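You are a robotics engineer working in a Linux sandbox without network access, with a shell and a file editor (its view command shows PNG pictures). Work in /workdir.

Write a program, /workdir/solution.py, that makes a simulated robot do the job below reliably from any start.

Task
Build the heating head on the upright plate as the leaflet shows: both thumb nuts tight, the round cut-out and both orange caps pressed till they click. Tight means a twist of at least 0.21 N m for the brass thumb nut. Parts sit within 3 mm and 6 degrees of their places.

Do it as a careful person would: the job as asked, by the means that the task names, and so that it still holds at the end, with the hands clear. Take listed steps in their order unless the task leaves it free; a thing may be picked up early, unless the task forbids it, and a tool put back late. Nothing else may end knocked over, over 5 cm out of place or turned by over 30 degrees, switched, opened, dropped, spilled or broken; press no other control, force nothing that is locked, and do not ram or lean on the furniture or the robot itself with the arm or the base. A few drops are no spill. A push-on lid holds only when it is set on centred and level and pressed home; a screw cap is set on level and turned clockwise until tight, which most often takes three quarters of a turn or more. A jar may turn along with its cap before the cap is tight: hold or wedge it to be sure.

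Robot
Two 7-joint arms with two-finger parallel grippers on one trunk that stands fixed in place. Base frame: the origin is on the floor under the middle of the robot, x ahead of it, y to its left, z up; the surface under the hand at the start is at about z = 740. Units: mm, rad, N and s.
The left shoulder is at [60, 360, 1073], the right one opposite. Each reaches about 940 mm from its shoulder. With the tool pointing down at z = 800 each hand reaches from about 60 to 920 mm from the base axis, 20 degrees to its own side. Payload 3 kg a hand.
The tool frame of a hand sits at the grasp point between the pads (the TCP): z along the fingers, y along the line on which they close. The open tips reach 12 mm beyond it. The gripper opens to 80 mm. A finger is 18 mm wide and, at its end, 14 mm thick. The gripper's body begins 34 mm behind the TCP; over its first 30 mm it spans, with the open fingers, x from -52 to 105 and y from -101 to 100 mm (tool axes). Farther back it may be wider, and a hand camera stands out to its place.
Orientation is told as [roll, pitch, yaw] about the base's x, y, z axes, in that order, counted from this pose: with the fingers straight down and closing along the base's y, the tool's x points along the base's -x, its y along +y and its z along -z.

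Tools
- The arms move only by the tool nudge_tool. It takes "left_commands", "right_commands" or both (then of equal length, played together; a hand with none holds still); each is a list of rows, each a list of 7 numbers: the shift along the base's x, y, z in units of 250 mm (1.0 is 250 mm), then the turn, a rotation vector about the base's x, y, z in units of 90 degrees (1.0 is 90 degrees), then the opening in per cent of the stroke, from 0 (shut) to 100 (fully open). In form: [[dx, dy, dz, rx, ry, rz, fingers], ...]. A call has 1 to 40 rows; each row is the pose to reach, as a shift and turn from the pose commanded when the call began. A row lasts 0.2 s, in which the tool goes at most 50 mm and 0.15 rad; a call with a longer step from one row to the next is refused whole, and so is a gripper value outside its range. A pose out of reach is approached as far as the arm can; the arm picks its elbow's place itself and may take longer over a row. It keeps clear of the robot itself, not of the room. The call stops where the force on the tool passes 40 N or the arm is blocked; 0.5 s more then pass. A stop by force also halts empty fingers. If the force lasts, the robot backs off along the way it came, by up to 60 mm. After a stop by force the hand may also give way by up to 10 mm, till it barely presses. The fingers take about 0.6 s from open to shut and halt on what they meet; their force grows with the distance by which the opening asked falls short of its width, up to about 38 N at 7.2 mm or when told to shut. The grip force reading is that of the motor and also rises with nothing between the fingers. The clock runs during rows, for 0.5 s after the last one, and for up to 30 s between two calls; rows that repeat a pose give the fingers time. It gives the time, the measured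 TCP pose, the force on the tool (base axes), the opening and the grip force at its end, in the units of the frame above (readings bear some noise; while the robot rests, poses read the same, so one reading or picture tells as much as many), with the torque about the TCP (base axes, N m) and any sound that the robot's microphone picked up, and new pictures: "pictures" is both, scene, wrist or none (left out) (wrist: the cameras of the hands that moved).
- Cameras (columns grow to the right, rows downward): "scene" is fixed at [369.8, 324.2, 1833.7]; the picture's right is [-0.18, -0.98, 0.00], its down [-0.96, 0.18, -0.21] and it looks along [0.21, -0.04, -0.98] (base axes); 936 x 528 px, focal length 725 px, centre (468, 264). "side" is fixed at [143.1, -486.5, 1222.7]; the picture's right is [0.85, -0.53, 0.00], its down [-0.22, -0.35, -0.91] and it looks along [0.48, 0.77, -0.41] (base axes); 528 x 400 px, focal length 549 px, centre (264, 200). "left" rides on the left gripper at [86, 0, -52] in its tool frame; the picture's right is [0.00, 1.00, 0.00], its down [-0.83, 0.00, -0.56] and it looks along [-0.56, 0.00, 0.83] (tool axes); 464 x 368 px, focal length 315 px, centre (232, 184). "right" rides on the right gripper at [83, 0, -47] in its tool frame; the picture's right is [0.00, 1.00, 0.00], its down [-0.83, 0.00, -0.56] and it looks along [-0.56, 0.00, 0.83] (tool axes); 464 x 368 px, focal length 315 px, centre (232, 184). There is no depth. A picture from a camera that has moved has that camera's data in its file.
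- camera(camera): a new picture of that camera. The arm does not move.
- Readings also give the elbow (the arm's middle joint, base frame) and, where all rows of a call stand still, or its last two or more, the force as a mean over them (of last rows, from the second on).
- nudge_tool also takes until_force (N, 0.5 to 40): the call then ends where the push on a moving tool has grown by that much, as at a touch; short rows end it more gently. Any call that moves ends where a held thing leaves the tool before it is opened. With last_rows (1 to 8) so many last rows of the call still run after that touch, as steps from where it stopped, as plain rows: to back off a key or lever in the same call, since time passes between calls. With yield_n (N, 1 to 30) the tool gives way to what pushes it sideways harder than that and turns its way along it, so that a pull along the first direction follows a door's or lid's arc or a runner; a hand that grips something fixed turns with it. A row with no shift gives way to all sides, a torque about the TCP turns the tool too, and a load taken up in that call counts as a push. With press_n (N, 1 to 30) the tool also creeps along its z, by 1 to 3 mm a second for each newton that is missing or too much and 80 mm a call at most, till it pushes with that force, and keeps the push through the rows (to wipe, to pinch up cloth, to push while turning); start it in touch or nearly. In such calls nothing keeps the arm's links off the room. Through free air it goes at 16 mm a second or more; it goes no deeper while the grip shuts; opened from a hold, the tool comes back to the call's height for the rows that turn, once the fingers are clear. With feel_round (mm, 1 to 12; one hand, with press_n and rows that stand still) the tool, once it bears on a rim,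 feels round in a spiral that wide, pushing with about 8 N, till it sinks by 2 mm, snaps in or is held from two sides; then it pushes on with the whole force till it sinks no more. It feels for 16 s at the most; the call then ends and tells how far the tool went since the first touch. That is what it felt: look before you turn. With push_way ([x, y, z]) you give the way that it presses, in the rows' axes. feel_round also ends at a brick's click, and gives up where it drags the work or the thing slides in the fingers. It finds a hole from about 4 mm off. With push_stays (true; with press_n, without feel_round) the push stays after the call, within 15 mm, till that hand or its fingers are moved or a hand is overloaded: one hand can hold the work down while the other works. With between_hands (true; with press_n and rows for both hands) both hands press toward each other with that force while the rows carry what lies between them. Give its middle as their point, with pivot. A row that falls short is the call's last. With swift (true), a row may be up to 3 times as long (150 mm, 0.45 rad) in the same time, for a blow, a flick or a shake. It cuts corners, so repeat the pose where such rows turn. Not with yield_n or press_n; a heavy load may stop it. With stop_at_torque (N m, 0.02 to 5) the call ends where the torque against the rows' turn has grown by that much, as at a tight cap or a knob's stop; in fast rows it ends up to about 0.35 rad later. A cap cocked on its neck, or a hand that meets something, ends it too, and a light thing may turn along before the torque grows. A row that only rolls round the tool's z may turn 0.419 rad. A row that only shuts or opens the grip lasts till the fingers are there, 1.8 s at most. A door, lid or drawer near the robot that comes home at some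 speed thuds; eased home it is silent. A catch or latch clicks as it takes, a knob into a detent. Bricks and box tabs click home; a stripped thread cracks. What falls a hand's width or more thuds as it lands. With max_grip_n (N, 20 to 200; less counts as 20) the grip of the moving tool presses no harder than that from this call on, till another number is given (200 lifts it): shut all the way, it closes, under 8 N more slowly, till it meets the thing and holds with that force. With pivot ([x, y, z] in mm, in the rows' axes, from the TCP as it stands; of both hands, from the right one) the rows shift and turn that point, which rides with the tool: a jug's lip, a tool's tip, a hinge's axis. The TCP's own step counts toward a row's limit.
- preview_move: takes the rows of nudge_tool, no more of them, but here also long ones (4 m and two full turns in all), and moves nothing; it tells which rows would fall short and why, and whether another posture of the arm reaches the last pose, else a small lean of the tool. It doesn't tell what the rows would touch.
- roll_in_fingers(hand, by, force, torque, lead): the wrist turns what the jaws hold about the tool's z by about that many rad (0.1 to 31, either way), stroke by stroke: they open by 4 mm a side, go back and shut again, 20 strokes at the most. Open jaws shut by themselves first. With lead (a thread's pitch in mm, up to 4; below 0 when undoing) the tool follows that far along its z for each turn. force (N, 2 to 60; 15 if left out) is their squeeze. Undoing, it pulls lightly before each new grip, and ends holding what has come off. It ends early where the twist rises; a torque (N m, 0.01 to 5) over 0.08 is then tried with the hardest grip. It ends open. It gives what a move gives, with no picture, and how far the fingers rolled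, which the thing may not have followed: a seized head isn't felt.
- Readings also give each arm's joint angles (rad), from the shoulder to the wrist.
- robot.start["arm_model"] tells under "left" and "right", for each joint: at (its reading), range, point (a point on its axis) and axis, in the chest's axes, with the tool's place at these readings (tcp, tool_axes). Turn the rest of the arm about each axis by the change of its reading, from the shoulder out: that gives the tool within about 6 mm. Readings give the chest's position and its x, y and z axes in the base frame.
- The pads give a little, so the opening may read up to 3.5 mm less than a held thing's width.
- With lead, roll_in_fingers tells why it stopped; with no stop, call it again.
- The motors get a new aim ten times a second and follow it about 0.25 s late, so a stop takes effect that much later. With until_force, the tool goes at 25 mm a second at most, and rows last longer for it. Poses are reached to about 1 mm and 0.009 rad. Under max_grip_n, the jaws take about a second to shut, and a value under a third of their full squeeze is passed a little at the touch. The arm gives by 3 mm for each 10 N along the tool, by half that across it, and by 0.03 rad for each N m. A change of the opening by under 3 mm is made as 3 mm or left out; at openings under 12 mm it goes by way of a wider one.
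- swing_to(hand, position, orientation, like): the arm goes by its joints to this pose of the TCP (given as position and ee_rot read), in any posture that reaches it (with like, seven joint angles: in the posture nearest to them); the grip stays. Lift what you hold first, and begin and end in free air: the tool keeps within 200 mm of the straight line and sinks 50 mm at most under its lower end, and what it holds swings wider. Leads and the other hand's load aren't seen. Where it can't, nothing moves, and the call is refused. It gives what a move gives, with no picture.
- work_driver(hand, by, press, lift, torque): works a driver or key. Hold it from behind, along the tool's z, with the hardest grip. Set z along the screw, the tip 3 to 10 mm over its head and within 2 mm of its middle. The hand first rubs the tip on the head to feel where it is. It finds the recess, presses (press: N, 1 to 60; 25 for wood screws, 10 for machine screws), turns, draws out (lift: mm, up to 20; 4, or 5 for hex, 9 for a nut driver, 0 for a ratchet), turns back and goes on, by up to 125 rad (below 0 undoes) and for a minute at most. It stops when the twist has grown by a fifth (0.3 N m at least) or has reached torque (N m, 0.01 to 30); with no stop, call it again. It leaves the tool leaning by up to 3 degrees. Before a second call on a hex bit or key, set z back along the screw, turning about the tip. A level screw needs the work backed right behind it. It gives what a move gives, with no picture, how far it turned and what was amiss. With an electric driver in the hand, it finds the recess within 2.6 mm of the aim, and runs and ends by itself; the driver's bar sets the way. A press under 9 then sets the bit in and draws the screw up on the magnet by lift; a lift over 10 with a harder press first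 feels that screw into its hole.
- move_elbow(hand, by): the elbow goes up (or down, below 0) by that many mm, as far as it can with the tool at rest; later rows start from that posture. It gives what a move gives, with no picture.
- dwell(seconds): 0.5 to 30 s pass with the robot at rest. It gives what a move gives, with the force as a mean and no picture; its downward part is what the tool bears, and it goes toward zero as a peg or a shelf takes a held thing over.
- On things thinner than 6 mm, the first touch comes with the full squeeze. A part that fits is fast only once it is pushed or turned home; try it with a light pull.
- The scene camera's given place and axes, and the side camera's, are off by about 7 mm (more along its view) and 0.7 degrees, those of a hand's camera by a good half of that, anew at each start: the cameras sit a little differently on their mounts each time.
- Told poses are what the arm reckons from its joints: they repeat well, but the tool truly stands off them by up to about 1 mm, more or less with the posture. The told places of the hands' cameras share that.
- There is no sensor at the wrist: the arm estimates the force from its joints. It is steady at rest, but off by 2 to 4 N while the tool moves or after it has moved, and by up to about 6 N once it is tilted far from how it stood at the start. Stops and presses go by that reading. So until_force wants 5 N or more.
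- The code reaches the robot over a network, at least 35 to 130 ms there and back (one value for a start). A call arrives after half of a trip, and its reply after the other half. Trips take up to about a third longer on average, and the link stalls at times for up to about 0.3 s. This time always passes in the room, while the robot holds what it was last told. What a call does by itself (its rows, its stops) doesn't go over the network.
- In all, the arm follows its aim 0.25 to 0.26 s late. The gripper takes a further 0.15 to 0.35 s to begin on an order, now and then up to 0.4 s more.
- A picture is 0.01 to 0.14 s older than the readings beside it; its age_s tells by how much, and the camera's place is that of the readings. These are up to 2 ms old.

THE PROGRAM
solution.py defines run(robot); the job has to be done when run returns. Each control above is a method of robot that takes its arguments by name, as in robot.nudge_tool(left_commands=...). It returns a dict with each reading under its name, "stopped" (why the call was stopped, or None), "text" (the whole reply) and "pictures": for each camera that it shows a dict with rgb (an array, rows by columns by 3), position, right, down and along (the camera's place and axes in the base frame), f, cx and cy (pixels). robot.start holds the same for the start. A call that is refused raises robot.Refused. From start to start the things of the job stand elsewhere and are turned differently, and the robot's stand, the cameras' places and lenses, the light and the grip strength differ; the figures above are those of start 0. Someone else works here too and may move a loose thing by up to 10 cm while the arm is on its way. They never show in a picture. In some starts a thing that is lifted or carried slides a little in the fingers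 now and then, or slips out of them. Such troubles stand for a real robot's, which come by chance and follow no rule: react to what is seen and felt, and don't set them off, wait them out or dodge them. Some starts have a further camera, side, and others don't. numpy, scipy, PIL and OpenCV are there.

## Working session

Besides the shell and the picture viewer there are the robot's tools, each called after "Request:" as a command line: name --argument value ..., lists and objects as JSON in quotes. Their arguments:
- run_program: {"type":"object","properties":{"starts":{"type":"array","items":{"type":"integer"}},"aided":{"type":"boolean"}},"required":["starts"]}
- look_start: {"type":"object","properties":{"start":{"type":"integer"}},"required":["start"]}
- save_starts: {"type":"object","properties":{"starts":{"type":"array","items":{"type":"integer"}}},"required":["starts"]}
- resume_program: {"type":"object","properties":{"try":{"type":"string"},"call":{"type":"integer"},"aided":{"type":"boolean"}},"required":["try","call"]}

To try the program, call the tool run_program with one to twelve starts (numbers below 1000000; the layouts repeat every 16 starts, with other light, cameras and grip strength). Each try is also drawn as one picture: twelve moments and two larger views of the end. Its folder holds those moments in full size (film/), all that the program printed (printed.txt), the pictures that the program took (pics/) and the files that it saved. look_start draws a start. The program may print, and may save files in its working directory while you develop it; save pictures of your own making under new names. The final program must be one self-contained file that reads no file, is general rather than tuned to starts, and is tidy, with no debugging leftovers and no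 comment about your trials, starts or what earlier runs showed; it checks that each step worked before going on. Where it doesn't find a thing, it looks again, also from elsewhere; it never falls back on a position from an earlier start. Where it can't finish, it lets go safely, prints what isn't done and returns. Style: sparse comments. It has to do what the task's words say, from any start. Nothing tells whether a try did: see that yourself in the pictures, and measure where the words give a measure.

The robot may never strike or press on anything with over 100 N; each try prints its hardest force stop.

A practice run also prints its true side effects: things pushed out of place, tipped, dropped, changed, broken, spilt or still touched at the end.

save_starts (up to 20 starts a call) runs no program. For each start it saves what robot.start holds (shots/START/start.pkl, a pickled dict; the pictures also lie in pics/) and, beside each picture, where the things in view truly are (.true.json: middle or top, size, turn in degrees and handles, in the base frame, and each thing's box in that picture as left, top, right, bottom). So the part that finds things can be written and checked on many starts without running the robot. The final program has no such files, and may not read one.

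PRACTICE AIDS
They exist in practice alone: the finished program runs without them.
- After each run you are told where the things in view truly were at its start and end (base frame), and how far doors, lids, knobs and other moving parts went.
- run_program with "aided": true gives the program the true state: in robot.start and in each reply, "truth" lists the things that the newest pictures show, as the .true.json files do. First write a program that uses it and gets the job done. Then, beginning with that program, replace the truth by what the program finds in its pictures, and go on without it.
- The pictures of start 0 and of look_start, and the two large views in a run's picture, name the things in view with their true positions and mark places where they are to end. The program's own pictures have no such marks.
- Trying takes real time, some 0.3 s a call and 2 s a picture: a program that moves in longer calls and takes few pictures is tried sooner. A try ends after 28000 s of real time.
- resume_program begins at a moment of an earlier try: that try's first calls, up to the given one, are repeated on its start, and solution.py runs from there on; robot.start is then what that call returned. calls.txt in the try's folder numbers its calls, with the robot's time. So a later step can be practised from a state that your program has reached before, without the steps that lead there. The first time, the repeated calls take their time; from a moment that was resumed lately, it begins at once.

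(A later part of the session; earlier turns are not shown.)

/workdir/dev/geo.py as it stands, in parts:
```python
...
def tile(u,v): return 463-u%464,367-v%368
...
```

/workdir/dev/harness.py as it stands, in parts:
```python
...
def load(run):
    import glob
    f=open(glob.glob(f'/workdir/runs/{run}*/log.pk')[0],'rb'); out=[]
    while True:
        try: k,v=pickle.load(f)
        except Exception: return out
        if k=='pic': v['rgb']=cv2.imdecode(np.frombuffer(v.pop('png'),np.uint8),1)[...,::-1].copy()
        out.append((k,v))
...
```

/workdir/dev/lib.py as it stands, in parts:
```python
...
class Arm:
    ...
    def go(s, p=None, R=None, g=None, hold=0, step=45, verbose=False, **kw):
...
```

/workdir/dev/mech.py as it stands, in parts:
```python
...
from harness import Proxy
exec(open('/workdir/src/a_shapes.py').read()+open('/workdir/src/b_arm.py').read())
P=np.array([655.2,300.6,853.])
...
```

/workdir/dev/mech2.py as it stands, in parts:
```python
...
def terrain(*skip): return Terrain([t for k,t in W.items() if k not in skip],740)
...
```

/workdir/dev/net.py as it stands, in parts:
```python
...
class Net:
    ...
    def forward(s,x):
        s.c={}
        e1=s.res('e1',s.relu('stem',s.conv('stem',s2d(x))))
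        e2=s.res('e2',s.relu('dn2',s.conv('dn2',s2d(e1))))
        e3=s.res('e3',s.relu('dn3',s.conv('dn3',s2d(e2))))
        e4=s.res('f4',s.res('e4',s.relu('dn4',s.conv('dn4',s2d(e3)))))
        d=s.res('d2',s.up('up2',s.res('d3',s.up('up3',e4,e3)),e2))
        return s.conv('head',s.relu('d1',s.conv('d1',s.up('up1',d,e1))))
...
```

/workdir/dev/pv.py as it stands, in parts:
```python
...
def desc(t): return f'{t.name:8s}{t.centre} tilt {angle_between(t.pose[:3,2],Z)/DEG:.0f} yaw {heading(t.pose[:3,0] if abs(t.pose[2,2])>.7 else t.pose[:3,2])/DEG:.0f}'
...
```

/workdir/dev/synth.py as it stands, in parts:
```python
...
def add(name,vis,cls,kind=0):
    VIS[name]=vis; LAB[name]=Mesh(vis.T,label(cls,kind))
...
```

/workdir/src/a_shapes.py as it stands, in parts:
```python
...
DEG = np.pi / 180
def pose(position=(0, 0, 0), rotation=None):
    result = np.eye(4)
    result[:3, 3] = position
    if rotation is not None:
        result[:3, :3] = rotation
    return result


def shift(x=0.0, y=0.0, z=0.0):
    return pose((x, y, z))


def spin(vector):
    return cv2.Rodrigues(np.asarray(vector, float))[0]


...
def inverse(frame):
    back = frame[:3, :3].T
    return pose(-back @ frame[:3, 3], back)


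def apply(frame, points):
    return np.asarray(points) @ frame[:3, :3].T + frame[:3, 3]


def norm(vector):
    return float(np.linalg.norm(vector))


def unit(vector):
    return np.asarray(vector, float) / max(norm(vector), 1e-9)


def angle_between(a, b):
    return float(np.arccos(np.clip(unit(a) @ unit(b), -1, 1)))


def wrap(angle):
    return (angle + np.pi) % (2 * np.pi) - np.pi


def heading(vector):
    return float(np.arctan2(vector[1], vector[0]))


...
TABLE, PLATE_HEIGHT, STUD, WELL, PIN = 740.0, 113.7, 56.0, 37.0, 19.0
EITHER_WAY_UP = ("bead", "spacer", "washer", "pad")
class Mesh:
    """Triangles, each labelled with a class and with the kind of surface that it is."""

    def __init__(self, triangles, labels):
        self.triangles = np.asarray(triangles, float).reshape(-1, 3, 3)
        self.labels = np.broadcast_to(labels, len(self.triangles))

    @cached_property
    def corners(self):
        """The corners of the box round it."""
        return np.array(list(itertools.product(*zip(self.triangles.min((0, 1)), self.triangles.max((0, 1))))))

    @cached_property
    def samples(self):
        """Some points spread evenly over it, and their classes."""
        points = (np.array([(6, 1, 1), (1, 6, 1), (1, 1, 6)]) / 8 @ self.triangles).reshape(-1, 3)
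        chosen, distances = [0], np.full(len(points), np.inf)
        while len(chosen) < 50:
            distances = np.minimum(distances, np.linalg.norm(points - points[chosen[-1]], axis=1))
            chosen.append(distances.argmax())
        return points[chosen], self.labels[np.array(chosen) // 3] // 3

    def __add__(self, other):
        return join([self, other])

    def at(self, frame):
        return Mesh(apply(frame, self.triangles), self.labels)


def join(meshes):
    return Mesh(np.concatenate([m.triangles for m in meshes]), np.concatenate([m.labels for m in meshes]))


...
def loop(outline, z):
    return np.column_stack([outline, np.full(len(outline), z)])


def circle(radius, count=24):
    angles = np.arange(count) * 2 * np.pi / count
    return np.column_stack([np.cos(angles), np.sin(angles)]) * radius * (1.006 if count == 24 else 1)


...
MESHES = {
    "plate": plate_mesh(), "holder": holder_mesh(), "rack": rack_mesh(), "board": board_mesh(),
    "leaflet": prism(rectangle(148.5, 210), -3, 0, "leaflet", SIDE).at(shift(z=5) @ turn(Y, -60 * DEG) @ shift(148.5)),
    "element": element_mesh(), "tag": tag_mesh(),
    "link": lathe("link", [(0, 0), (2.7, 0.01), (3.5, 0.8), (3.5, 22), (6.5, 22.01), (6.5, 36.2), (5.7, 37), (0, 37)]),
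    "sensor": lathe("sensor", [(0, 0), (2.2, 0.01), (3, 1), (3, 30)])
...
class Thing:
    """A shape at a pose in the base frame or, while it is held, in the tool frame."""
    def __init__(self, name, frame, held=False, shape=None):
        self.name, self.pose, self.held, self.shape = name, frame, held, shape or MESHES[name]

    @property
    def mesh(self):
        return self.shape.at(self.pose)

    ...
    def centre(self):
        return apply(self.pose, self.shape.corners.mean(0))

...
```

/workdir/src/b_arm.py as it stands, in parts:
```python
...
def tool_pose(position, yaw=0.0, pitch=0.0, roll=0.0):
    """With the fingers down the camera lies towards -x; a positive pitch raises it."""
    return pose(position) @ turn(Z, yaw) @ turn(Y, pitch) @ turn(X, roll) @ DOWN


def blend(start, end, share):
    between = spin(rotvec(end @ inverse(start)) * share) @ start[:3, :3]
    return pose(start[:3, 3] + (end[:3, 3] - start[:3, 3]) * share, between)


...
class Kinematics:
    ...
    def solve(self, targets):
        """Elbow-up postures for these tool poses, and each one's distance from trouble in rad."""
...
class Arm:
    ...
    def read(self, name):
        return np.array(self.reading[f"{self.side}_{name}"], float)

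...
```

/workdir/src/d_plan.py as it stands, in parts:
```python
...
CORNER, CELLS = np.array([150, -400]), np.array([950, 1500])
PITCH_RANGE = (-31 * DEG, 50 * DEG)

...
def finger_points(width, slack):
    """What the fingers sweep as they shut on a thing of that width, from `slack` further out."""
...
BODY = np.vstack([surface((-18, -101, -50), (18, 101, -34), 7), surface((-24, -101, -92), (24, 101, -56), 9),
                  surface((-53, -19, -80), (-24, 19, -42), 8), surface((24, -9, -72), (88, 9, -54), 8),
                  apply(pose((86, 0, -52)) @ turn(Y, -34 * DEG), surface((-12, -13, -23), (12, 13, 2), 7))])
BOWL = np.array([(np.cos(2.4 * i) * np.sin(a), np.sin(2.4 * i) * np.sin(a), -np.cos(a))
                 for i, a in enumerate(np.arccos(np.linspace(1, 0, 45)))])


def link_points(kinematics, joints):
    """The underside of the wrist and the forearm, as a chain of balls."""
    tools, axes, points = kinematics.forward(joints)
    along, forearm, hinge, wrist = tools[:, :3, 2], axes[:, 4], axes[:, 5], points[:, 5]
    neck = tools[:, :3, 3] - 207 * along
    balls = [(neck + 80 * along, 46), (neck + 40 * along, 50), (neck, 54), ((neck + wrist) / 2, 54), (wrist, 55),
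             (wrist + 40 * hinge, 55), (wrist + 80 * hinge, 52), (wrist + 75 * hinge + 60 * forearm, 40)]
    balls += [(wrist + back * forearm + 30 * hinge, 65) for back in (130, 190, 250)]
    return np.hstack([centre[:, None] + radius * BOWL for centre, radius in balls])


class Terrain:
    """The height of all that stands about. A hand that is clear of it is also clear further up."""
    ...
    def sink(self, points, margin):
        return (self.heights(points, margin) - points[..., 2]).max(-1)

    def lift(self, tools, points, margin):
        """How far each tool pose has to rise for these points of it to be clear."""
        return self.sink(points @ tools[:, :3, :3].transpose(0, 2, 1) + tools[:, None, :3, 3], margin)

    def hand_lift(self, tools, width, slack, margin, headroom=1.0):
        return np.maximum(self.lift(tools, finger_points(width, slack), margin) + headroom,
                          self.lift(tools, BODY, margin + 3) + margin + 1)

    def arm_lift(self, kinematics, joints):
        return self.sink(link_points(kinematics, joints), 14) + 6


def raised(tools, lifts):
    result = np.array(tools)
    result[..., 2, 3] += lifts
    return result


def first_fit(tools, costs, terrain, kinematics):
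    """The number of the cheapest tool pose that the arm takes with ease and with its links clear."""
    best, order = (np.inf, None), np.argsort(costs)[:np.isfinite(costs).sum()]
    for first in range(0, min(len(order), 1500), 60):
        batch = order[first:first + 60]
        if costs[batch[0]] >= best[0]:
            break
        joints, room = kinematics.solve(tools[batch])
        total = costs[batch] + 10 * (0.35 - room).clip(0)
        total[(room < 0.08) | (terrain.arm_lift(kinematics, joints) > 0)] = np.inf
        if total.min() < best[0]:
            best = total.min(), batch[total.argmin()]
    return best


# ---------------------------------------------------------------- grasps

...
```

```bash
cd /workdir && python3 - <<'E'
s=open('src/d_plan.py').read()
a=s.index('# ---------------------------------------------------------------- grasps')
s=s[:a]+'''def tool_grid(yaws, pitches, rolls=(0,), *extras):
    """Tool poses at the origin for all combinations of these angles in degrees, and those combinations."""
    yaw, pitch, roll, *extras = (a.ravel() for a in np.meshgrid(yaws, pitches, rolls, *extras))
    angles = np.array([yaw, roll, pitch]) * DEG
    tools = np.tile(np.eye(4), (len(yaw), 1, 1))
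    tools[:, :3, :3] = Rotation.from_euler("ZXY", angles.T).as_matrix() @ DOWN[:3, :3]
    return tools, angles[0], angles[2], angles[1], *extras


def plan_view(target, distance, terrain, kinematics, mount, start, earlier=()):
    """A tool pose that shows a point from about that far, and from another side than the earlier eyes did."""
    tools, _, _, _, far = tool_grid(np.arange(0, 360, 20), (-10, 5, 20, 35), (0,), (1, 1.25, 1.55, 1.9, 2.4))
    back = tools[:, :3, :3] @ mount[:3, :3] @ unit((0, 0.1, -1))
    tools[:, :3, 3] = target + back * distance * far[:, None] - tools[:, :3, :3] @ mount[:3, 3]
    sight = target + back[:, None] * np.arange(12, distance, 5)[:, None]
    turned = np.arccos(((tools[:, :3, :3] * start[:3, :3]).sum((1, 2)) / 2 - 0.5).clip(-1, 1))
    costs = 4 * (far - 1) + 0.4 * turned + 2 * (0.85 - back[:, 2]).clip(0)
    costs += 3.0 * (terrain.sink(sight, 0) > 0) + 3.0 * (terrain.sink(sight, 9) > 0)
    for eye in earlier:
        costs += 5 * np.exp((back @ unit(eye - target) - 1) / 0.1)
    costs[terrain.hand_lift(tools, 40, 20, 9, 12) > 0] = np.inf
    _, index = first_fit(tools, costs, terrain, kinematics)
    return None if index is None else tools[index]


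def plan_route(start, joints, end, terrain, kinematics, opening, load):
    """Waypoints that rise and cross over to a pose; they turn the wrist the way it can go."""
    path = kinematics.forward(np.linspace(joints, kinematics.solve(end)[0][0], 25))[0]
    path[:, :3, 3] += np.linspace(start[:3, 3] - path[0, :3, 3], end[:3, 3] - path[-1, :3, 3], len(path))
    path[0], path[-1] = start, end
    steps = np.array([gap(a, b) for a, b in zip(path, path[1:])]).sum(0)
    margin = 3 if gap(start, raised(end, start[2, 3] - end[2, 3]))[0] < 10 and steps[1] < 0.1 else 12
    dense = np.array([blend(a, b, share) for a, b in zip(path, path[1:]) for share in (0, 0.33, 0.67)])
    points = np.vstack([finger_points(opening, 0)[::3], BODY, load])
    lifts = np.maximum(terrain.lift(dense, points, margin) + margin,
                       terrain.arm_lift(kinematics, kinematics.solve(path)[0]).repeat(3)[:-3] + 4)
    height = max(start[2, 3], end[2, 3], (dense[:, 2, 3] + lifts).max())
    count = int(np.clip(max(steps[0] / 36, steps[1] / 0.12) + 2, 2, len(path)))
    across = [blend(path[int(i)], path[min(int(i) + 1, len(path) - 1)], i % 1)
              for i in np.linspace(0, len(path) - 1, count)]
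    return [raised(tool, height - tool[2, 3]) for tool in across]


# ---------------------------------------------------------------- grasps

@dataclass
class Hold:
    """How a part is held: all in its own frame."""
    width: float
    zone: tuple
    tips: float
    across: np.ndarray = None
    centre: tuple = (0, 0)
    slides: tuple = (0, -3, 3, -6, 6)
    lean: float = 11 * DEG


LONG = {"across": X, "slides": (0, -10, 10, -22, 22, -35, 35, -46, 46, -56, 56)}
HOLDS = {
    "element": Hold(42, (66, 118), 102, Y, slides=(0,), lean=42 * DEG),
    "link": Hold(13, (22, 36.5), 26, lean=21 * DEG), "sensor": Hold(13, (30, 42), 32, lean=21 * DEG),
    "bead": Hold(15, (0.7, 12.3), 3), "spacer": Hold(16, (0.7, 17.3), 6),
    "shield": Hold(53, (0, 12), 1.5, **LONG), "pad": Hold(44, (0, 10), 1.5, **LONG),
    "flange": Hold(50, (0, 10), 1.5, **LONG),
    "tag": Hold(15.5, (1, 9), 1.5, Y, (-28.5, 0)), "washer": Hold(16, (0, 1.8), -1, slides=(0, -3, 3)),
    "nut": Hold(28, (5.7, 14.3), 7, lean=5 * DEG), "cutout": Hold(16, (0.8, 16), 5),
    "bush": Hold(15, (8, 18.3), 9.5), "cap": Hold(13, (0, 14), 3),
}
STUBBY = ("bead", "spacer", "nut", "cutout", "bush", "cap")
RACK_PLACES = {"element": (30, 0, 4), "link": (-28, 22, 14), "sensor": (-28, 62, 6)}
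CLEARANCES = ((5.0, 3, 0.0), (3.5, 2, 1.0), (2.0, 1, 3.0))
TOPPLES, TWO_STAGES = 20 * DEG, 11.0


@dataclass
class Grasp:
    """A firm grasp squares the part up in the jaws; any other only serves to move it."""
    tool: np.ndarray
    opening: float
    cost: float
    firm: bool = True


def overhang(tools):
    """How far the pads reach below the TCP."""
    return 9 * np.abs(tools[..., 2, 0]) - TIP * tools[..., 2, 2]


def righting_pitch(name, in_hand):
    """The hand's pitch at which a part that is held like this stands upright."""
    axis = in_hand[..., :3, 2]
    if name in EITHER_WAY_UP:
        axis = axis * np.where(axis[..., 2:] > 0, -1, 1)
    return np.arctan2(axis[..., 0], -axis[..., 2])


def grasp_candidates(thing, firm):
    """Tool poses round a part, the line that each one grips, and what it costs by its awkwardness alone."""
    hold, axis = HOLDS[thing.name], thing.pose[:3, 2]
    across = np.cross(Z, axis) if hold.across is None else thing.pose[:3, :3] @ hold.across
    any_skew = not firm and thing.name in STUBBY
    yaws = heading(across) / DEG + (np.arange(0, 360, 10) if any_skew or hold.across is None and abs(axis[2]) > 0.98
                                    else np.add.outer((-90, 90), (0, -8, 8)).ravel())
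    rolls = (0, -7, 7, -14, 14) if firm else (0, -12, 12, -22, 22)
    tools, yaw, pitch, roll, slide = tool_grid(yaws, (0, -10, 10, -20, 20, -30, 30, 40, 50), rolls, hold.slides)
    closing = tools[:, :3, 1]
    skew = np.arcsin(np.abs(closing @ axis).clip(0, 1)) if hold.across is None else np.arccos(
        np.abs(closing @ across).clip(0, 1))
    low, high = hold.zone
    line = apply(thing.pose, [(*hold.centre, z) for z in np.linspace(max(low, high - 18), high, 15)])
    way = thing.pose[:3, 1] if hold.across is X else np.column_stack([np.cos(yaw), np.sin(yaw), 0 * yaw])
    sideways = way * slide[:, None]
    tips = apply(thing.pose, (*hold.centre, hold.tips))[2] if axis[2] > 0.9 else line[:, 2].min() - 5
    tools[:, :3, 3] = line.mean(0) + sideways - (TIP - 2 if thing.name == "washer" else 3) * tools[:, :3, 2]
    tools[:, 2, 3] = tips + overhang(tools)
    lines = line + (sideways[:, None] if hold.across is X else np.zeros((len(yaw), 1, 1)))
    costs = 1.5 * np.abs(pitch) + 3 * np.abs(roll) + np.abs(slide) * (0.06 if hold.across is X else 0.25)
    costs += 14 * skew if firm else TWO_STAGES + 1 + 5 * np.minimum(skew, np.pi / 2 - skew)
    costs += 3 * (np.abs(slide) > 25)
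    keep = skew < (np.inf if any_skew else (16 if firm else 40) * DEG)
    return tools[keep], lines[keep], costs[keep]


def regrasp_costs(thing, tools):
    """What it costs that a part cannot go straight to its place from these grasps."""
    hold = HOLDS[thing.name]
    in_hand = np.linalg.inv(tools) @ thing.pose
    pitch = righting_pitch(thing.name, in_hand)
    rest = pitch.clip(*PITCH_RANGE)
    up = np.column_stack([np.sin(rest), 0 * rest, -np.cos(rest)])
    foot = in_hand[:, :3, :3] @ (*hold.centre, 0) + in_hand[:, :3, 3]
    fall = (foot * up).sum(1) + 9 * np.abs(up[:, 0]) - TIP * up[:, 2] + 1
    fall, tilt = fall.clip(0) * (thing.name not in EITHER_WAY_UP), np.abs(pitch - rest)
    stays_over = (np.abs(pitch) > 100 * DEG) * 3 * tilt
    costs = np.where(tilt < TOPPLES, 3 + 12 * tilt + 0.6 * fall, TWO_STAGES + stays_over * (thing.pose[2, 2] < -0.5))
    return (np.abs(pitch) > hold.lean) * costs


def plan_grasp(thing, terrain, kinematics):
    """The best way to take a part from a terrain that leaves it out; None if there is no room."""
    hold, best = HOLDS[thing.name], None
    length, headroom = min(hold.zone[1] - hold.zone[0], 18), -0.5 if thing.name == "washer" else 1.0
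    for firm in (True, False):
        tools, lines, costs = grasp_candidates(thing, firm)
        width = hold.width if firm else np.hypot(hold.width, np.ptp(thing.shape.corners[:, 2]) * (thing.name in STUBBY))
        for tool in thing.shunned:
            costs += 3 * (np.abs(tools[:, :3, 1] @ tool[:3, 1]) > 0.93) + (tools[:, :3, 0] @ tool[:3, 0] > 0.98)
        batches = np.array_split(np.argsort(costs), 1 + len(costs) // 300)
        for batch, (slack, margin, penalty) in itertools.product(batches, CLEARANCES):
            if not len(batch) or best and costs[batch[0]] + penalty >= best.cost:
                continue
            lifts = terrain.lift(tools[batch], finger_points(width, slack)[::5], margin) + headroom
            near = batch[lifts < (16 if thing.pose[2, 2] < 0.9 else hold.zone[1] - hold.tips)]
            if not len(near):
                continue
            poses = raised(tools[near], terrain.hand_lift(tools[near], width, slack, margin, headroom).clip(0))
            local = (lines[near] - poses[:, None, :3, 3]) @ poses[:, :3, :3]
            share = ((np.abs(local[..., 0]) < 8) & (local[..., 2] > -6) & (local[..., 2] < TIP)).mean(1)
            total = costs[near] + penalty + firm * regrasp_costs(thing, poses)
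            total += 5 * (1 - share * length / min(0.85 * length, 9)).clip(0)
            total[share * length < min(0.7 * length, 3.5)] = np.inf
            cost, index = first_fit(poses, total, terrain, kinematics)
            if index is not None and (not best or cost < best.cost):
                best = Grasp(poses[index], min(width + 2 * slack, FULL_OPENING), cost, firm)
    return best


def squared_up(name, in_hand):
    """Where the shutting jaws bring a part that stood like this between them."""
    hold = HOLDS[name]
    middle = apply(in_hand, (*hold.centre, np.mean(hold.zone)))
    way = in_hand[:3, :3] @ (Z if hold.across is None else hold.across)
    aligned = unit(way * (1, 0, 1)) if hold.across is None else Y * np.sign(way[1])
    swing = spin(unit(np.cross(way, aligned)) * angle_between(way, aligned))
    return pose(middle * (1, 0, 1), swing) @ pose(-middle) @ in_hand


def plan_release(part, goals, terrain, kinematics, most, costs=0.0):
    """The best tool pose that brings a held part to one of these poses, or at most `most` above it."""
    tools, width, best = np.asarray(goals) @ inverse(part.pose), part.gripped, None
    for slack, margin, penalty in ((4.0, 2, 0.0), (2.5, 1, 1.0)):
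        lifts = terrain.hand_lift(tools, width, slack, margin, 0.3).clip(0)
        total = np.where(lifts <= most, costs + penalty + 0.15 * lifts, np.inf)
        cost, index = first_fit(raised(tools, lifts), total, terrain, kinematics)
        if index is not None and (not best or cost < best.cost):
            best = Grasp(raised(tools[index], lifts[index]), width + 2 * slack, cost)
    return best


def open_spots(terrain, near, radius, shoulder):
    """Bare places on the table that the hand gets at from all sides, and what each costs."""
    heights = terrain.maps[0][::5, ::5]
    places = np.moveaxis(np.indices(heights.shape), 0, -1) * 5.0 + CORNER
    room = [5 * ndimage.distance_transform_edt(heights < TABLE + above) for above in (2, 25, 60)]
    costs = (0.15 * (radius + 35 - room[0]).clip(0) + 0.03 * (100 - room[1]).clip(0) + 0.03 * (160 - room[2]).clip(0)
             + 0.02 * (np.abs(np.linalg.norm(places - shoulder[:2], axis=-1) - 470) - 70).clip(0)
             + 0.003 * np.linalg.norm(places - near[:2], axis=-1))
    costs[(room[0] < radius + 8) | (np.abs(places - WORKTOP.mean(0)) > np.ptp(WORKTOP, axis=0) / 2 - 90).any(-1)] = np.inf
    for _ in range(4):
        best = np.unravel_index(costs.argmin(), costs.shape)
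        yield places[best], costs[best]
        costs[np.linalg.norm(places - places[best], axis=-1) < 50] = np.inf


def plan_set_down(part, tool, terrain, kinematics):
    """How to put a held part on a bare place: upright if the hand can tilt that far, else as it is."""
    pitch, upright = np.arcsin(tool[2, 0]), righting_pitch(part.name, part.pose)
    nearest = np.clip(upright, *PITCH_RANGE)
    if part.firm and (abs(upright - nearest) < TOPPLES or abs(wrap(upright - pitch)) > 120 * DEG):
        pitch = nearest
    goals, costs = [], []
    for spot, cost in open_spots(terrain, tool[:3, 3], part.shape.radius, kinematics.points[0]):
        for yaw in np.arange(0, 360, 15) * DEG:
            goal = Thing(part.name, tool_pose((0, 0, 0), yaw, pitch) @ part.pose)
            goals.append(shift(*spot - goal.centre[:2], TABLE - goal.mesh.triangles[..., 2].min()) @ goal.pose)
            costs.append(cost + 0.3 * gap(tool, tool_pose(tool[:3, 3], yaw, pitch))[1])
    return plan_release(part, goals, terrain, kinematics, 25, np.array(costs))


def plan_drag(part, terrain, kinematics):
    """Tool poses from and to which the shut fingers can slide a part, to where it can be grasped."""
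    points, options = part.mesh.triangles.reshape(-1, 3), []
    floor, top = points[:, 2].min(), Terrain([part]).heights(part.centre, 6)
    for angle, distance in itertools.product(np.arange(0, 360, 15) * DEG, (20, 45, 80, 130)):
        path = np.outer(np.linspace(0, distance, 2 + distance // 6), (np.cos(angle), np.sin(angle), 0))
        if terrain.heights(points[::3] + path[1:, None], 1).max() < floor + 2:
            end = part.centre + path[-1]
            options.append((sum(terrain.heights(end, r) for r in (12, 25, 50)) + distance / 4, angle, path))
    best = np.inf, None
    for _, _, path in sorted(options, key=lambda option: option[:2])[:14]:
        tools, _, pitch, _ = tool_grid(np.arange(0, 360, 10), (0, -15, 15, -30, 30, 45))
        tools[:, :3, 3] = part.centre - TIP * tools[:, :3, 2]
        tools[:, 2, 3] = top + overhang(tools)
        clear = np.all([terrain.hand_lift(pose(step) @ tools, 0, 0, 3, 0) <= 0 for step in path[::2]], 0)
        cost, index = first_fit(tools, np.where(clear, 3 * np.abs(pitch), np.inf), terrain, kinematics)
        grasp = index is not None and plan_grasp(Thing(part.name, pose(path[-1]) @ part.pose), terrain, kinematics)
        if grasp and cost + grasp.cost + 0.01 * norm(path[-1]) < best[0]:
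            best = cost + grasp.cost + 0.01 * norm(path[-1]), (tools[index], pose(path[-1]) @ tools[index])
    return best[1]
'''
s=s.replace("PITCH_RANGE = (-31","WORKTOP = np.array([(290, -200), (900, 950)])\nPITCH_RANGE = (-31")
open('src/d_plan.py','w').write(s)

s=open('src/a_shapes.py').read()
s=s.replace('''    @cached_property
    def samples(self):''','''    @cached_property
    def radius(self):
        return norm(np.ptp(self.corners, axis=0)[:2]) / 2

    @cached_property
    def samples(self):''')
s=s.replace('''shape or MESHES[name]
''','''shape or MESHES[name]
        self.score, self.shunned, self.gripped, self.firm = 0.0, [], 0.0, False
''')
open('src/a_shapes.py','w').write(s)
E
cd dev && cat > t7.py <<'E'
from pv import *
st=pickle.load(open('/workdir/shots/0/start.pkl','rb'))
KN=Kinematics(st['arm_model']['left'],pose(st['chest position'],np.transpose(st['chest axes'])))
ORDER=[('element',0,-61),('link',37,-22),('sensor',-37,-30),('bead',19,3),('bead',-19,3),('spacer',56,0),('spacer',-56,0),('shield',0,8),('pad',0,20),('flange',0,30),('tag',56,40),('washer',-56,40),
 ('nut',56,42),('nut',-56,42),('cutout',0,36),('bush',19,32),('bush',-19,32),('cap',19,52),('cap',-19,52)]
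def ypr(T): return np.round(Rotation.from_matrix(T[:3,:3]@DOWN[:3,:3]).as_euler('ZXY',degrees=True)[[0,2,1]]).astype(int)
def scene(s):
    K,_=pickle.load(open(f'/workdir/data/scene_{s}.pk','rb')); return [Thing(n,p) for n,p in K]
if __name__=='__main__':
  for s in eval(sys.argv[1]):
    K=scene(s); P=[t for t in K if t.name=='stand'][0].pose@shift(z=PLATE_HEIGHT); done=[]; out=[]; t0=time.process_time()
    for n,y,z in ORDER:
        c=[t for t in K if t.name==n and t not in done]
        if not c: continue
        t=c[0]; te=Terrain([o for o in K if o is not t]); g=plan_grasp(t,te,KN)
        if not g:
            d=plan_drag(t,te,KN); out.append(f'{n}:NONE{np.round(t.centre).astype(int)}'+(f'drag{ypr(d[0])}{(d[1]-d[0])[:2,3].round()}' if d else ''))
        else:
            H=inverse(g.tool)@t.pose; p=righting_pitch(n,H)/DEG
            if g.cost>(11 if n in('cap','cutout') else 3): out.append(f'{n}:{g.cost:.1f}{ypr(g.tool)}'+(f'rp{p:.0f}' if g.firm else 'loose'))
        t.pose=P@shift(0,y,z); done.append(t)
    print(s,f'{time.process_time()-t0:.0f}s',' '.join(out),flush=True)
E
python3 t7.py "range(16,32)"; tail -2 n2.log
```

```text
16 13s spacer:NONE[758 261 749] pad:11.6[-93   0   0]rp-0 cap:11.3[104  10   0]rp97 cap:NONE[661 461 747]
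17 4s link:4.8[-165   20    0]rp20 tag:5.8[-169  -10    0]rp-10 cutout:11.0[2 0 0]rp90
18 4s shield:3.4[-93  10   0]rp10
19 4s shield:8.7[-85 -10   0]rp-10
20 4s cap:11.8[37  0  0]rp87
21 5s cap:11.0[-68   0   0]rp-91 cap:13.6[171 -10   0]rp83
22 4s flange:4.2[-80  10   0]rp10 cap:12.1[5 0 0]loose
23 5s cutout:11.0[-154    0    0]rp98 cap:11.0[62  0  0]rp-90
24 9s flange:NONE[804 414 746] tag:16.4[23  0 12]loose nut:4.7[-174   40    0]rp40 cutout:13.5[ 16 -30   0]loose cap:12.1[-7  0  0]loose
25 6s spacer:3.9[178 -30   0]rp-30 tag:15.0[14  0 12]loose
26 4s tag:3.5[-178   30    0]rp6 cutout:11.0[98  0  0]rp100 cap:11.3[-32  10   0]rp-80
27 10s shield:8.7[100  10   0]rp10 tag:NONE[570 210 753]drag[80  0  0][ 43. -12.] nut:3.1[158   0  -7]rp0 cutout:11.0[29  0  0]rp-98 cap:11.2[107   0   0]rp88
28 5s bead:11.9[-177   50   -7]rp50 pad:8.7[-80 -10   0]rp-10 cutout:11.0[-117    0    0]rp96 cap:11.2[ -5 -20  -7]rp69
29 6s nut:3.6[20  0  7]rp0
30 7s shield:13.0[94 20  0]rp20 cutout:17.8[22 10  0]loose
31 5s cap:11.0[-54   0   0]rp-92
0.12 step 4018 loss 0.1645 0.0811
0.16 step 5205 loss 0.1625 0.0800
```

```bash
cd /workdir/dev && cat > t8.py <<'E'
from t7 import *
for s,n,c in((16,'spacer',(758,261)),(16,'cap',(661,461)),(24,'flange',(804,414)),(27,'tag',(570,210))):
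    K=scene(s); t=min([t for t in K if t.name==n],key=lambda t:norm(t.centre[:2]-c)); te=Terrain([o for o in K if o is not t])
    print(s,desc(t),[ (o.name,o.pose[:2,3].round(1),round(heading(o.pose[:3,0])/DEG,1)) for o in K if o.name in FIXTURES])
    for firm in(True,False):
        T,L,C=grasp_candidates(t,firm); w=HOLDS[n].width if firm else np.hypot(HOLDS[n].width,16*(n!='flange'))
        f=te.lift(T,finger_points(w,2),1)+1; b=te.lift(T,BODY,4)+2; i=np.argsort(np.maximum(f,b)+C*.05)[:6]
        J,room=KN.solve(T[i]); a=te.arm_lift(KN,J)
        for k,j in enumerate(i): print('  ',firm,ypr(T[j]),T[j][:3,3],f'{f[j]:.1f} {b[j]:.1f} room {room[k]:.2f} arm {a[k]:.0f}')
E
python3 t8.py
```

```text
16 spacer  [758.23 260.84 748.79] tilt 0 yaw 28 [('rack', array([602.5, 525.4]), -0.1), ('stand', array([655.1, 300. ]), -0.1), ('board', array([602.3,  74.7]), 0.1), ('leaflet', array([799.5, 327. ]), -4.2)]
   True [-175   20    0] [757.21 260.76 760.15] -4.8 -14.5 room 0.34 arm 26
   True [-165   20    0] [757.24 260.58 760.15] -4.8 -16.1 room 0.40 arm 35
   True [175  20   0] [757.21 260.93 760.15] -4.8 -15.2 room 0.31 arm 26
   True [165  20   0] [757.24 261.11 760.15] -4.8 -14.5 room 0.20 arm 17
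   True [155  20   0] [757.31 261.28 760.15] -4.8 -16.3 room -1.00 arm 20
   True [-175   20    0] [760.2  261.   760.15] -4.8 -9.3 room 0.35 arm 19
   False [-175   20    0] [757.21 260.76 760.15] -4.8 -14.5 room 0.34 arm 26
   False [175  20   0] [757.21 260.93 760.15] -4.8 -15.2 room 0.31 arm 26
   False [-165   20    0] [757.24 260.58 760.15] -4.8 -16.1 room 0.40 arm 35
   False [165  20   0] [757.24 261.11 760.15] -4.8 -14.5 room 0.20 arm 17
   False [155  20   0] [757.31 261.28 760.15] -4.8 -16.3 room -1.00 arm 20
   False [-175   20    0] [760.2  261.   760.15] -4.8 -9.3 room 0.35 arm 19
16 cap     [660.67 461.2  746.71] tilt 89 yaw -99 [('rack', array([602.5, 525.4]), -0.1), ('stand', array([655.1, 300. ]), -0.1), ('board', array([602.3,  74.7]), 0.1), ('leaflet', array([799.5, 327. ]), -4.2)]
   True [-99   0 -14] [661.99 465.05 753.24] 31.0 -14.4 room 0.94 arm -56
   True [-99 -10 -14] [661.15 459.63 754.58] 31.0 29.7 room 0.92 arm -50
   True [-99  30 -14] [661.66 463.58 756.05] 31.0 2.0 room 0.96 arm 70
   True [-99  10 -14] [662.35 467.5  754.58] 31.0 -12.4 room 0.96 arm -60
   True [-99   0 -14] [662.44 468.01 753.24] 31.0 -12.7 room 0.94 arm -56
   True [-99 -10 -14] [660.69 456.67 754.58] 31.0 13.7 room 0.93 arm -50
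   False [ 1 30  0] [668.31 462.36 756.49] -0.6 -9.8 room 0.76 arm -62
   False [-179  -30    0] [668.31 462.36 756.49] -0.6 -4.9 room 0.41 arm -62
   False [ 1 40  0] [668.74 462.37 756.58] -0.6 -0.5 room 0.50 arm -48
   False [  1  30 -12] [668.3  462.9  756.17] 4.9 -1.2 room 0.73 arm -60
   False [-179  -30   12] [668.3  462.9  756.17] 4.9 -1.2 room 0.23 arm -60
   False [  1  40 -12] [668.73 462.85 756.25] 4.9 4.6 room 0.43 arm -47
24 flange  [804.18 414.36 746.43] tilt 0 yaw -179 [('rack', array([652. , 626.2]), 0.0), ('stand', array([705., 401.]), 0.1), ('board', array([652.2, 175.2]), 0.0), ('leaflet', array([862.2, 382. ]), 5.5)]
   True [ 91  40 -14] [802.66 472.28 755.98] 9.5 41.0 room 0.58 arm 20
   True [ 91  50 -14] [802.91 462.65 755.62] 9.5 48.1 room 0.44 arm 41
   True [-97 -20   7] [803.03 471.42 755.7 ] 4.5 48.7 room 0.62 arm -14
   True [83 20 -7] [803.03 471.42 755.7 ] 4.5 48.7 room 0.62 arm -14
   True [ 91  50 -14] [802.74 472.65 755.62] 9.5 49.8 room 0.41 arm 45
   True [-97 -30   7] [803.11 471.88 756.23] 4.5 55.9 room 0.47 arm 3
   False [ 83  40 -22] [802.63 472.38 755.34] 14.9 23.4 room 0.56 arm 26
   False [ 83  30 -22] [802.46 471.97 755.26] 14.9 23.9 room 0.66 arm -20
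   False [-97 -30  22] [802.46 471.97 755.26] 14.9 23.9 room 0.66 arm -20
   False [ 83  40 -22] [802.79 462.38 755.34] 14.9 29.8 room 0.58 arm 17
   False [-97 -20  22] [802.32 471.5  754.76] 14.9 31.8 room 0.71 arm 9
   False [ 83  20 -22] [802.32 471.5  754.76] 14.9 31.8 room 0.71 arm 9
27 tag     [569.73 210.4  752.99] tilt 0 yaw 6 [('rack', array([552.1, 624.5]), -0.3), ('stand', array([604.2, 399.2]), -0.2), ('board', array([550.9, 173.6]), -0.0), ('leaflet', array([776.1, 403.4]), -0.4)]
   True [14 40  0] [552.32 208.09 764.53] 0.6 -9.9 room 0.97 arm -6
   True [-166   50    0] [548.21 207.09 764.16] 0.6 -8.6 room 0.54 arm -54
   True [ 14 -30   0] [548.99 207.28 764.44] 1.5 -12.8 room -1.00 arm -77
   True [-166   30    0] [548.99 207.28 764.44] 1.5 -29.9 room 0.39 arm -78
   True [-174   40    0] [548.38 208.27 764.53] 1.7 -20.6 room 0.42 arm -70
   True [ 6 50  0] [552.59 208.69 764.16] 1.7 0.3 room 0.83 arm -18
   False [-166   40    0] [548.57 207.18 764.53] -0.3 -20.6 room 0.58 arm -70
   False [14 40  0] [552.32 208.09 764.53] 0.6 -9.9 room 0.97 arm -6
   False [-166   50    0] [548.21 207.09 764.16] 0.6 -8.6 room 0.54 arm -54
   False [ 14 -30   0] [548.99 207.28 764.44] 1.5 -12.8 room -1.00 arm -77
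   False [-166   30    0] [548.99 207.28 764.44] 1.5 -29.9 room 0.39 arm -78
   False [-174   40    0] [548.38 208.27 764.53] 1.7 -20.6 room 0.42 arm -70
```

```bash
cd /workdir && python3 - <<'E'
s=open('src/d_plan.py').read()
s=s.replace('''BOWL = np.array([(np.cos(2.4 * i) * np.sin(a), np.sin(2.4 * i) * np.sin(a), -np.cos(a))
                 for i, a in enumerate(np.arccos(np.linspace(1, 0, 45)))])
''','''WRIST = np.vstack([loop(circle(radius, 36), -back) for back, radius in ((96, 34), (106, 45), (125, 45), (150, 47),
                                                                         (175, 50), (205, 54))])
BOWL = np.array([(np.cos(2.4 * i) * np.sin(a), np.sin(2.4 * i) * np.sin(a), -np.cos(a))
                 for i, a in enumerate(np.arccos(np.linspace(1, 0, 45)))])
''')
s=s.replace('''    """The underside of the wrist and the forearm, as a chain of balls."""''','''    """The underside of the links above the hand, as a chain of balls."""''')
s=s.replace('''    balls = [(neck + 80 * along, 46), (neck + 40 * along, 50), (neck, 54), ((neck + wrist) / 2, 54), (wrist, 55),
             (wrist + 40 * hinge, 55), (wrist + 80 * hinge, 52), (wrist + 75 * hinge + 60 * forearm, 40)]
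''','''    balls = [((neck + wrist) / 2, 50), (wrist, 55), (wrist + 40 * hinge, 55), (wrist + 80 * hinge, 52),
             (wrist + 75 * hinge + 60 * forearm, 40)]
''')
s=s.replace('''        return np.maximum(self.lift(tools, finger_points(width, slack), margin) + headroom,
                          self.lift(tools, BODY, margin + 3) + margin + 1)''','''        return np.maximum(self.lift(tools, finger_points(width, slack), margin) + headroom,
                          self.lift(tools, np.vstack([BODY, WRIST]), margin + 3) + margin + 1)''')
s=s.replace("finger_points(opening, 0)[::3], BODY, load]","finger_points(opening, 0)[::3], BODY, WRIST, load]")
s=s.replace('''"tag": Hold(15.5, (1, 9), 1.5, Y, (-28.5, 0)), "washer"''','''"tag": Hold(15.5, (1, 9), 1.5, Y, (-28.5, 0), (0, -3, 3, 6, 9, 12, 14)),
    "washer"''')
s=s.replace('''    way = thing.pose[:3, 1] if hold.across is X else np.column_stack([np.cos(yaw), np.sin(yaw), 0 * yaw])
''','''    way = np.column_stack([np.cos(yaw), np.sin(yaw), 0 * yaw]) if hold.across is None else np.cross(axis, across)
''')
s=s.replace("lines = line + (sideways[:, None] if hold.across is X else np.zeros((len(yaw), 1, 1)))","lines = line + sideways[:, None] * (hold.across is not None)")
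s=s.replace("(local[..., 2] > -6) & (local[..., 2] < TIP)).mean(1)","(local[..., 2] > -6)\n                     & (local[..., 2] < TIP + 2 * (not firm))).mean(1)")
open('src/d_plan.py','w').write(s)
E
cd dev; python3 t7.py "range(16,32)"; tail -2 n2.log
```

```text
16 12s spacer:22.4[-55  10  22]loose pad:11.6[-93   0   0]rp-0 cap:11.3[104  10   0]rp97 cap:20.4[ -9   0 -22]loose
17 5s link:4.8[-165   20    0]rp20 tag:3.0[-177    0    0]rp0 cutout:11.0[2 0 0]rp90
18 5s shield:3.4[-93  10   0]rp10
19 5s shield:8.7[-85 -10   0]rp-10
20 4s cap:11.8[37  0  0]rp87
21 5s cap:11.0[-68   0   0]rp-91 cap:13.1[-179  -10    0]loose
22 5s flange:4.2[-80  10   0]rp10 cap:12.1[5 0 0]loose
23 5s cutout:11.0[-154    0    0]rp98 cap:11.0[62  0  0]rp-90
24 10s flange:NONE[804 414 746] tag:15.7[-157    0  -12]loose nut:4.7[-174   40    0]rp40 cutout:13.5[ 16 -30   0]loose cap:12.1[-7  0  0]loose
25 6s spacer:3.9[178 -30   0]rp-30 tag:14.7[14  0 12]loose
26 5s tag:3.9[-178   30    0]rp6 cutout:11.0[98  0  0]rp100 cap:11.3[-32  10   0]rp-80
27 7s shield:8.7[100  10   0]rp10 tag:3.5[6 0 0]rp-0 nut:3.1[158   0  -7]rp0 cutout:11.0[29  0  0]rp-98 cap:11.2[107   0   0]rp88
28 6s bead:11.9[-177   50   -7]rp50 pad:8.7[-80 -10   0]rp-10 cutout:11.0[-117    0    0]rp96 cap:11.2[ -5 -20  -7]rp69
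29 6s nut:3.6[20  0  7]rp0
30 7s shield:13.0[94 20  0]rp20 cutout:17.4[12  0 12]loose
31 5s cap:11.0[-54   0   0]rp-92
0.16 step 5205 loss 0.1625 0.0800
0.20 step 6203 loss 0.1694 0.0774
```

```bash
cd /workdir/dev && grep -n "spacer2" ../runs/013*/calls.log | head; cat > t8.py <<'E'
from t7 import *
for s,n,c in((16,'spacer',(758,261)),(24,'flange',(804,414))):
    K=scene(s); t=min([t for t in K if t.name==n],key=lambda t:norm(t.centre[:2]-c)); te=Terrain([o for o in K if o is not t])
    for yaw in(0,-180):
      for p in(-20,-10,0,10,20,30):
        T=tool_pose((*c,760),yaw*DEG,p*DEG)[None]; J,room=KN.solve(T); L=link_points(KN,J)[0].reshape(-1,45,3)
        print(s,yaw,p,f'body {te.lift(T,BODY,4)[0]+2:.0f} wrist {te.lift(T,WRIST,4)[0]+2:.0f} room {room[0]:.2f}',te.sink(L,14).round()+6,J[0])
E
python3 t8.py
```

```text
83:# grasp spacer2 [756.05, 261.75, 766.61] [-40.0, 20.0, 14.0] 20.0 13.97
94:# set down spacer2 [483.97, 454.6, 767.74] [-60.0, 20.0, 0.0] fall 0.0
104:# grasp spacer2 [480.51, 450.09, 759.38] [10.0, 10.0, 0.0] 26.0 0.46
115:# release spacer2 [655.29, 244.34, 872.52] [-80.0, 10.0, -0.0] 22.0 0.17 drop 0.0
16 0 -20 body 135 wrist -5 room 0.32 [   6.  -12.   12.   19.  -70. -221. -281. -336.] [ 0.14  0.85 -0.01  1.77 -0.21  0.17  0.33]
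16 0 -10 body 117 wrist -97 room 0.59 [  -7.    1.   -1.    8.  -64. -181. -284. -343.] [ 0.14  0.87 -0.    1.66 -0.05  0.44  0.19]
16 0 0 body 95 wrist -98 room 0.81 [ -77.  -13.  -22.  -12.  -64. -134. -288. -340.] [ 0.14  0.92 -0.    1.5   0.    0.72  0.14]
16 0 10 body 31 wrist -57 room 0.72 [-174.  -48.  -78.  -53.  -70. -115. -230. -330.] [0.14 1.01 0.   1.28 0.03 1.02 0.12]
16 0 20 body 22 wrist -17 room 0.41 [-108. -183. -182. -183.  -93.  -96. -154. -295.] [0.13 1.17 0.   0.96 0.04 1.36 0.11]
16 0 30 body 39 wrist 38 room -1.00 [ -87. -165. -160. -161.  -73.  -45. -138. -209.] [0.12 1.64 0.   0.1  0.06 1.91 0.13]
16 -180 -20 body 123 wrist -17 room 0.41 [-108. -183. -182. -183.  -93.  -96. -154. -295.] [ 0.13  1.18  0.    0.96  0.04  1.36 -3.03]
16 -180 -10 body 92 wrist -57 room 0.63 [-174.  -48.  -78.  -54.  -70. -115. -230. -330.] [ 0.14  1.01  0.    1.28  0.03  1.02 -3.02]
16 -180 0 body 56 wrist -98 room 0.65 [ -77.  -13.  -22.  -12.  -64. -134. -288. -340.] [ 0.14  0.92 -0.    1.5   0.    0.72 -3.  ]
16 -180 10 body 21 wrist -97 room 0.59 [  -7.    1.   -1.    8.  -64. -181. -284. -343.] [ 0.14  0.87 -0.    1.66 -0.05  0.44 -2.95]
16 -180 20 body -14 wrist -5 room 0.32 [   6.  -12.   12.   19.  -70. -221. -281. -336.] [ 0.14  0.85 -0.01  1.77 -0.21  0.17 -2.81]
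16 -180 30 body -8 wrist 57 room 0.05 [  19.  -25.  -15.   35. -173. -199. -260. -318.] [ 0.27  0.88 -0.15  1.85 -0.1  -0.1  -2.84]
24 0 -20 body 87 wrist -6 room 0.42 [  -4.  -20.   14.  -40. -184. -214. -257. -307.] [-0.07  0.94  0.    1.58  0.08  0.27 -0.14]
24 0 -10 body 69 wrist -97 room 0.70 [ -29.  -16.   11.    0. -197. -235. -270. -315.] [-0.07  0.97  0.    1.45  0.02  0.55 -0.09]
24 0 0 body 52 wrist -114 room 0.68 [ -71.  -28.   -4.  -10.  -75. -178. -277. -311.] [-0.07  1.05 -0.    1.24  0.    0.85 -0.07]
24 0 10 body 36 wrist -89 room 0.37 [-175.  -60.  -28.  -44.  -65. -117. -263. -289.] [-0.07  1.2  -0.    0.92 -0.01  1.2  -0.06]
24 0 20 body -9 wrist -49 room -1.00 [-157.  -66.  -29.  -41.  -37. -102. -187. -197.] [-0.07  1.66 -0.    0.1  -0.02  1.76 -0.07]
24 0 30 body 8 wrist 7 room -1.00 [-172.  -96.  -65. -109.  -62.  -96. -227. -238.] [-0.06  1.49 -0.    0.36 -0.03  1.8  -0.06]
24 -180 -20 body 92 wrist -49 room -1.00 [-157.  -66.  -29.  -41.  -37. -102. -188. -198.] [-0.07  1.66 -0.    0.1  -0.02  1.76 -3.21]
24 -180 -10 body 60 wrist -89 room 0.36 [-175.  -60.  -28.  -44.  -65. -117. -263. -289.] [-0.07  1.2  -0.    0.91 -0.01  1.2  -3.21]
24 -180 0 body 25 wrist -114 room 0.43 [ -71.  -28.   -4.  -10.  -75. -178. -277. -311.] [-0.07  1.05 -0.    1.24  0.    0.85 -3.21]
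24 -180 10 body -10 wrist -97 room 0.41 [ -29.  -16.   11.    1. -197. -235. -270. -315.] [-0.07  0.97  0.    1.45  0.02  0.55 -3.23]
24 -180 20 body -28 wrist -6 room 0.36 [  -4.  -20.   14.  -40. -184. -214. -257. -307.] [-0.07  0.94  0.    1.58  0.08  0.27 -3.29]
24 -180 30 body 53 wrist 27 room 0.15 [ -14.  -25.  -90.  -88. -153. -184. -236. -288.] [-0.09  0.95  0.05  1.67  0.2  -0.   -3.41]
```

```bash
cd /workdir && python3 - <<'E'
s=open('src/d_plan.py').read()
s=s.replace('''    def arm_lift(self, kinematics, joints):
        return self.sink(link_points(kinematics, joints), 14) + 6
''','''    def arm_lift(self, kinematics, joints, margin):
        return self.sink(link_points(kinematics, joints), margin) + margin / 2
''')
s=s.replace('''        total = costs[batch] + 10 * (0.35 - room).clip(0)
        total[(room < 0.08) | (terrain.arm_lift(kinematics, joints) > 0)] = np.inf
''','''        total = costs[batch] + 10 * (0.35 - room).clip(0) + (0.3 * terrain.arm_lift(kinematics, joints, 14)).clip(0, 8)
        total[(room < 0.08) | (terrain.arm_lift(kinematics, joints, 3) > 0)] = np.inf
''')
s=s.replace("terrain.arm_lift(kinematics, kinematics.solve(path)[0]).repeat(3)[:-3] + 4)","terrain.arm_lift(kinematics, kinematics.solve(path)[0], 20).repeat(3)[:-3])")
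s=s.replace("(0, -15, 15, -30, 30, 45))","np.arange(-30, 50, 6))")
open('src/d_plan.py','w').write(s)
E
cd dev; python3 t7.py "[16,24,28,30]"; tail -2 n2.log
```

```text
16 8s spacer:11.3[-155   10    0]rp10 pad:11.6[-93   0   0]rp-0 cap:11.3[104  10   0]rp97 cap:20.4[ -9   0 -22]loose
24 10s flange:NONE[804 414 746] tag:15.7[-157    0  -12]loose nut:4.7[-174   40    0]rp40 cutout:13.5[ 16 -30   0]loose cap:12.1[-7  0  0]loose
28 5s bead:11.9[-177   50   -7]rp50 pad:8.7[-80 -10   0]rp-10 cutout:11.0[-117    0    0]rp96 cap:11.2[ -5 -20  -7]rp69
30 6s shield:13.0[94 20  0]rp20 cutout:17.6[12  0 12]loose
0.16 step 5205 loss 0.1625 0.0800
0.20 step 6203 loss 0.1694 0.0774
```

```bash
ps aux | grep net.py | head -2; cd /workdir/dev; cat > t8.py <<'E'
from t7 import *
K=scene(24); part=[t for t in K if t.name=='flange'][0]; P=[t for t in K if t.name=='stand'][0].pose@shift(z=PLATE_HEIGHT)
[t for t in K if t.name=='element'][0].pose=P@shift(z=-61)
terrain=Terrain([o for o in K if o is not part])
points, options = part.mesh.triangles.reshape(-1, 3), []
floor, top = points[:, 2].min(), Terrain([part]).heights(part.centre, 6); print(floor,top)
for angle, distance in itertools.product(np.arange(0, 360, 15) * DEG, (20, 45, 80, 130)):
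    path = np.outer(np.linspace(0, distance, 2 + distance // 6), (np.cos(angle), np.sin(angle), 0))
    if terrain.heights(points[::3] + path[1:, None], 1).max() < floor + 2:
        end = part.centre + path[-1]
        options.append((sum(terrain.heights(end, r) for r in (12, 25, 50)) + distance / 4, angle, path))
for c,a,path in sorted(options,key=lambda o:o[:2])[:30]:
    g=plan_grasp(Thing(part.name, pose(path[-1]) @ part.pose), terrain, KN); print(round(c),round(a/DEG),path[-1],g and round(g.cost,1))
E
python3 t8.py
```

```text
agent     5087  0.0  0.0   4320  2628 ?        S    19:52   0:00 grep net.py
739.8903486255251 750.00665
2225 90 [ 0. 20.  0.] None
2225 270 [ -0. -20.   0.] None
2225 285 [  5.18 -19.32   0.  ] None
2231 90 [ 0. 45.  0.] None
2231 270 [ -0. -45.   0.] None
2234 75 [ 5.18 19.32  0.  ] None
2235 255 [ -5.18 -19.32   0.  ] None
2235 240 [-10.   -17.32   0.  ] None
2235 225 [-14.14 -14.14   0.  ] None
2235 210 [-17.32 -10.     0.  ] None
2235 105 [-5.18 19.32  0.  ] None
2235 195 [-19.32  -5.18   0.  ] None
2235 180 [-20.   0.   0.] None
2235 120 [-10.    17.32   0.  ] None
2235 165 [-19.32   5.18   0.  ] None
2235 150 [-17.32  10.     0.  ] None
2235 135 [-14.14  14.14   0.  ] None
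2236 300 [ 10.   -17.32   0.  ] None
2240 270 [ -0. -80.   0.] None
2241 255 [-11.65 -43.47   0.  ] None
2241 240 [-22.5  -38.97   0.  ] None
2241 105 [-11.65  43.47   0.  ] None
2241 120 [-22.5   38.97   0.  ] 14.1
2242 285 [ 11.65 -43.47   0.  ] None
2242 60 [10.   17.32  0.  ] None
2244 315 [ 14.14 -14.14   0.  ] None
2249 45 [14.14 14.14  0.  ] None
2250 255 [-20.71 -77.27   0.  ] 6.7
2251 90 [ 0. 80.  0.] None
2251 330 [ 17.32 -10.     0.  ] None
```

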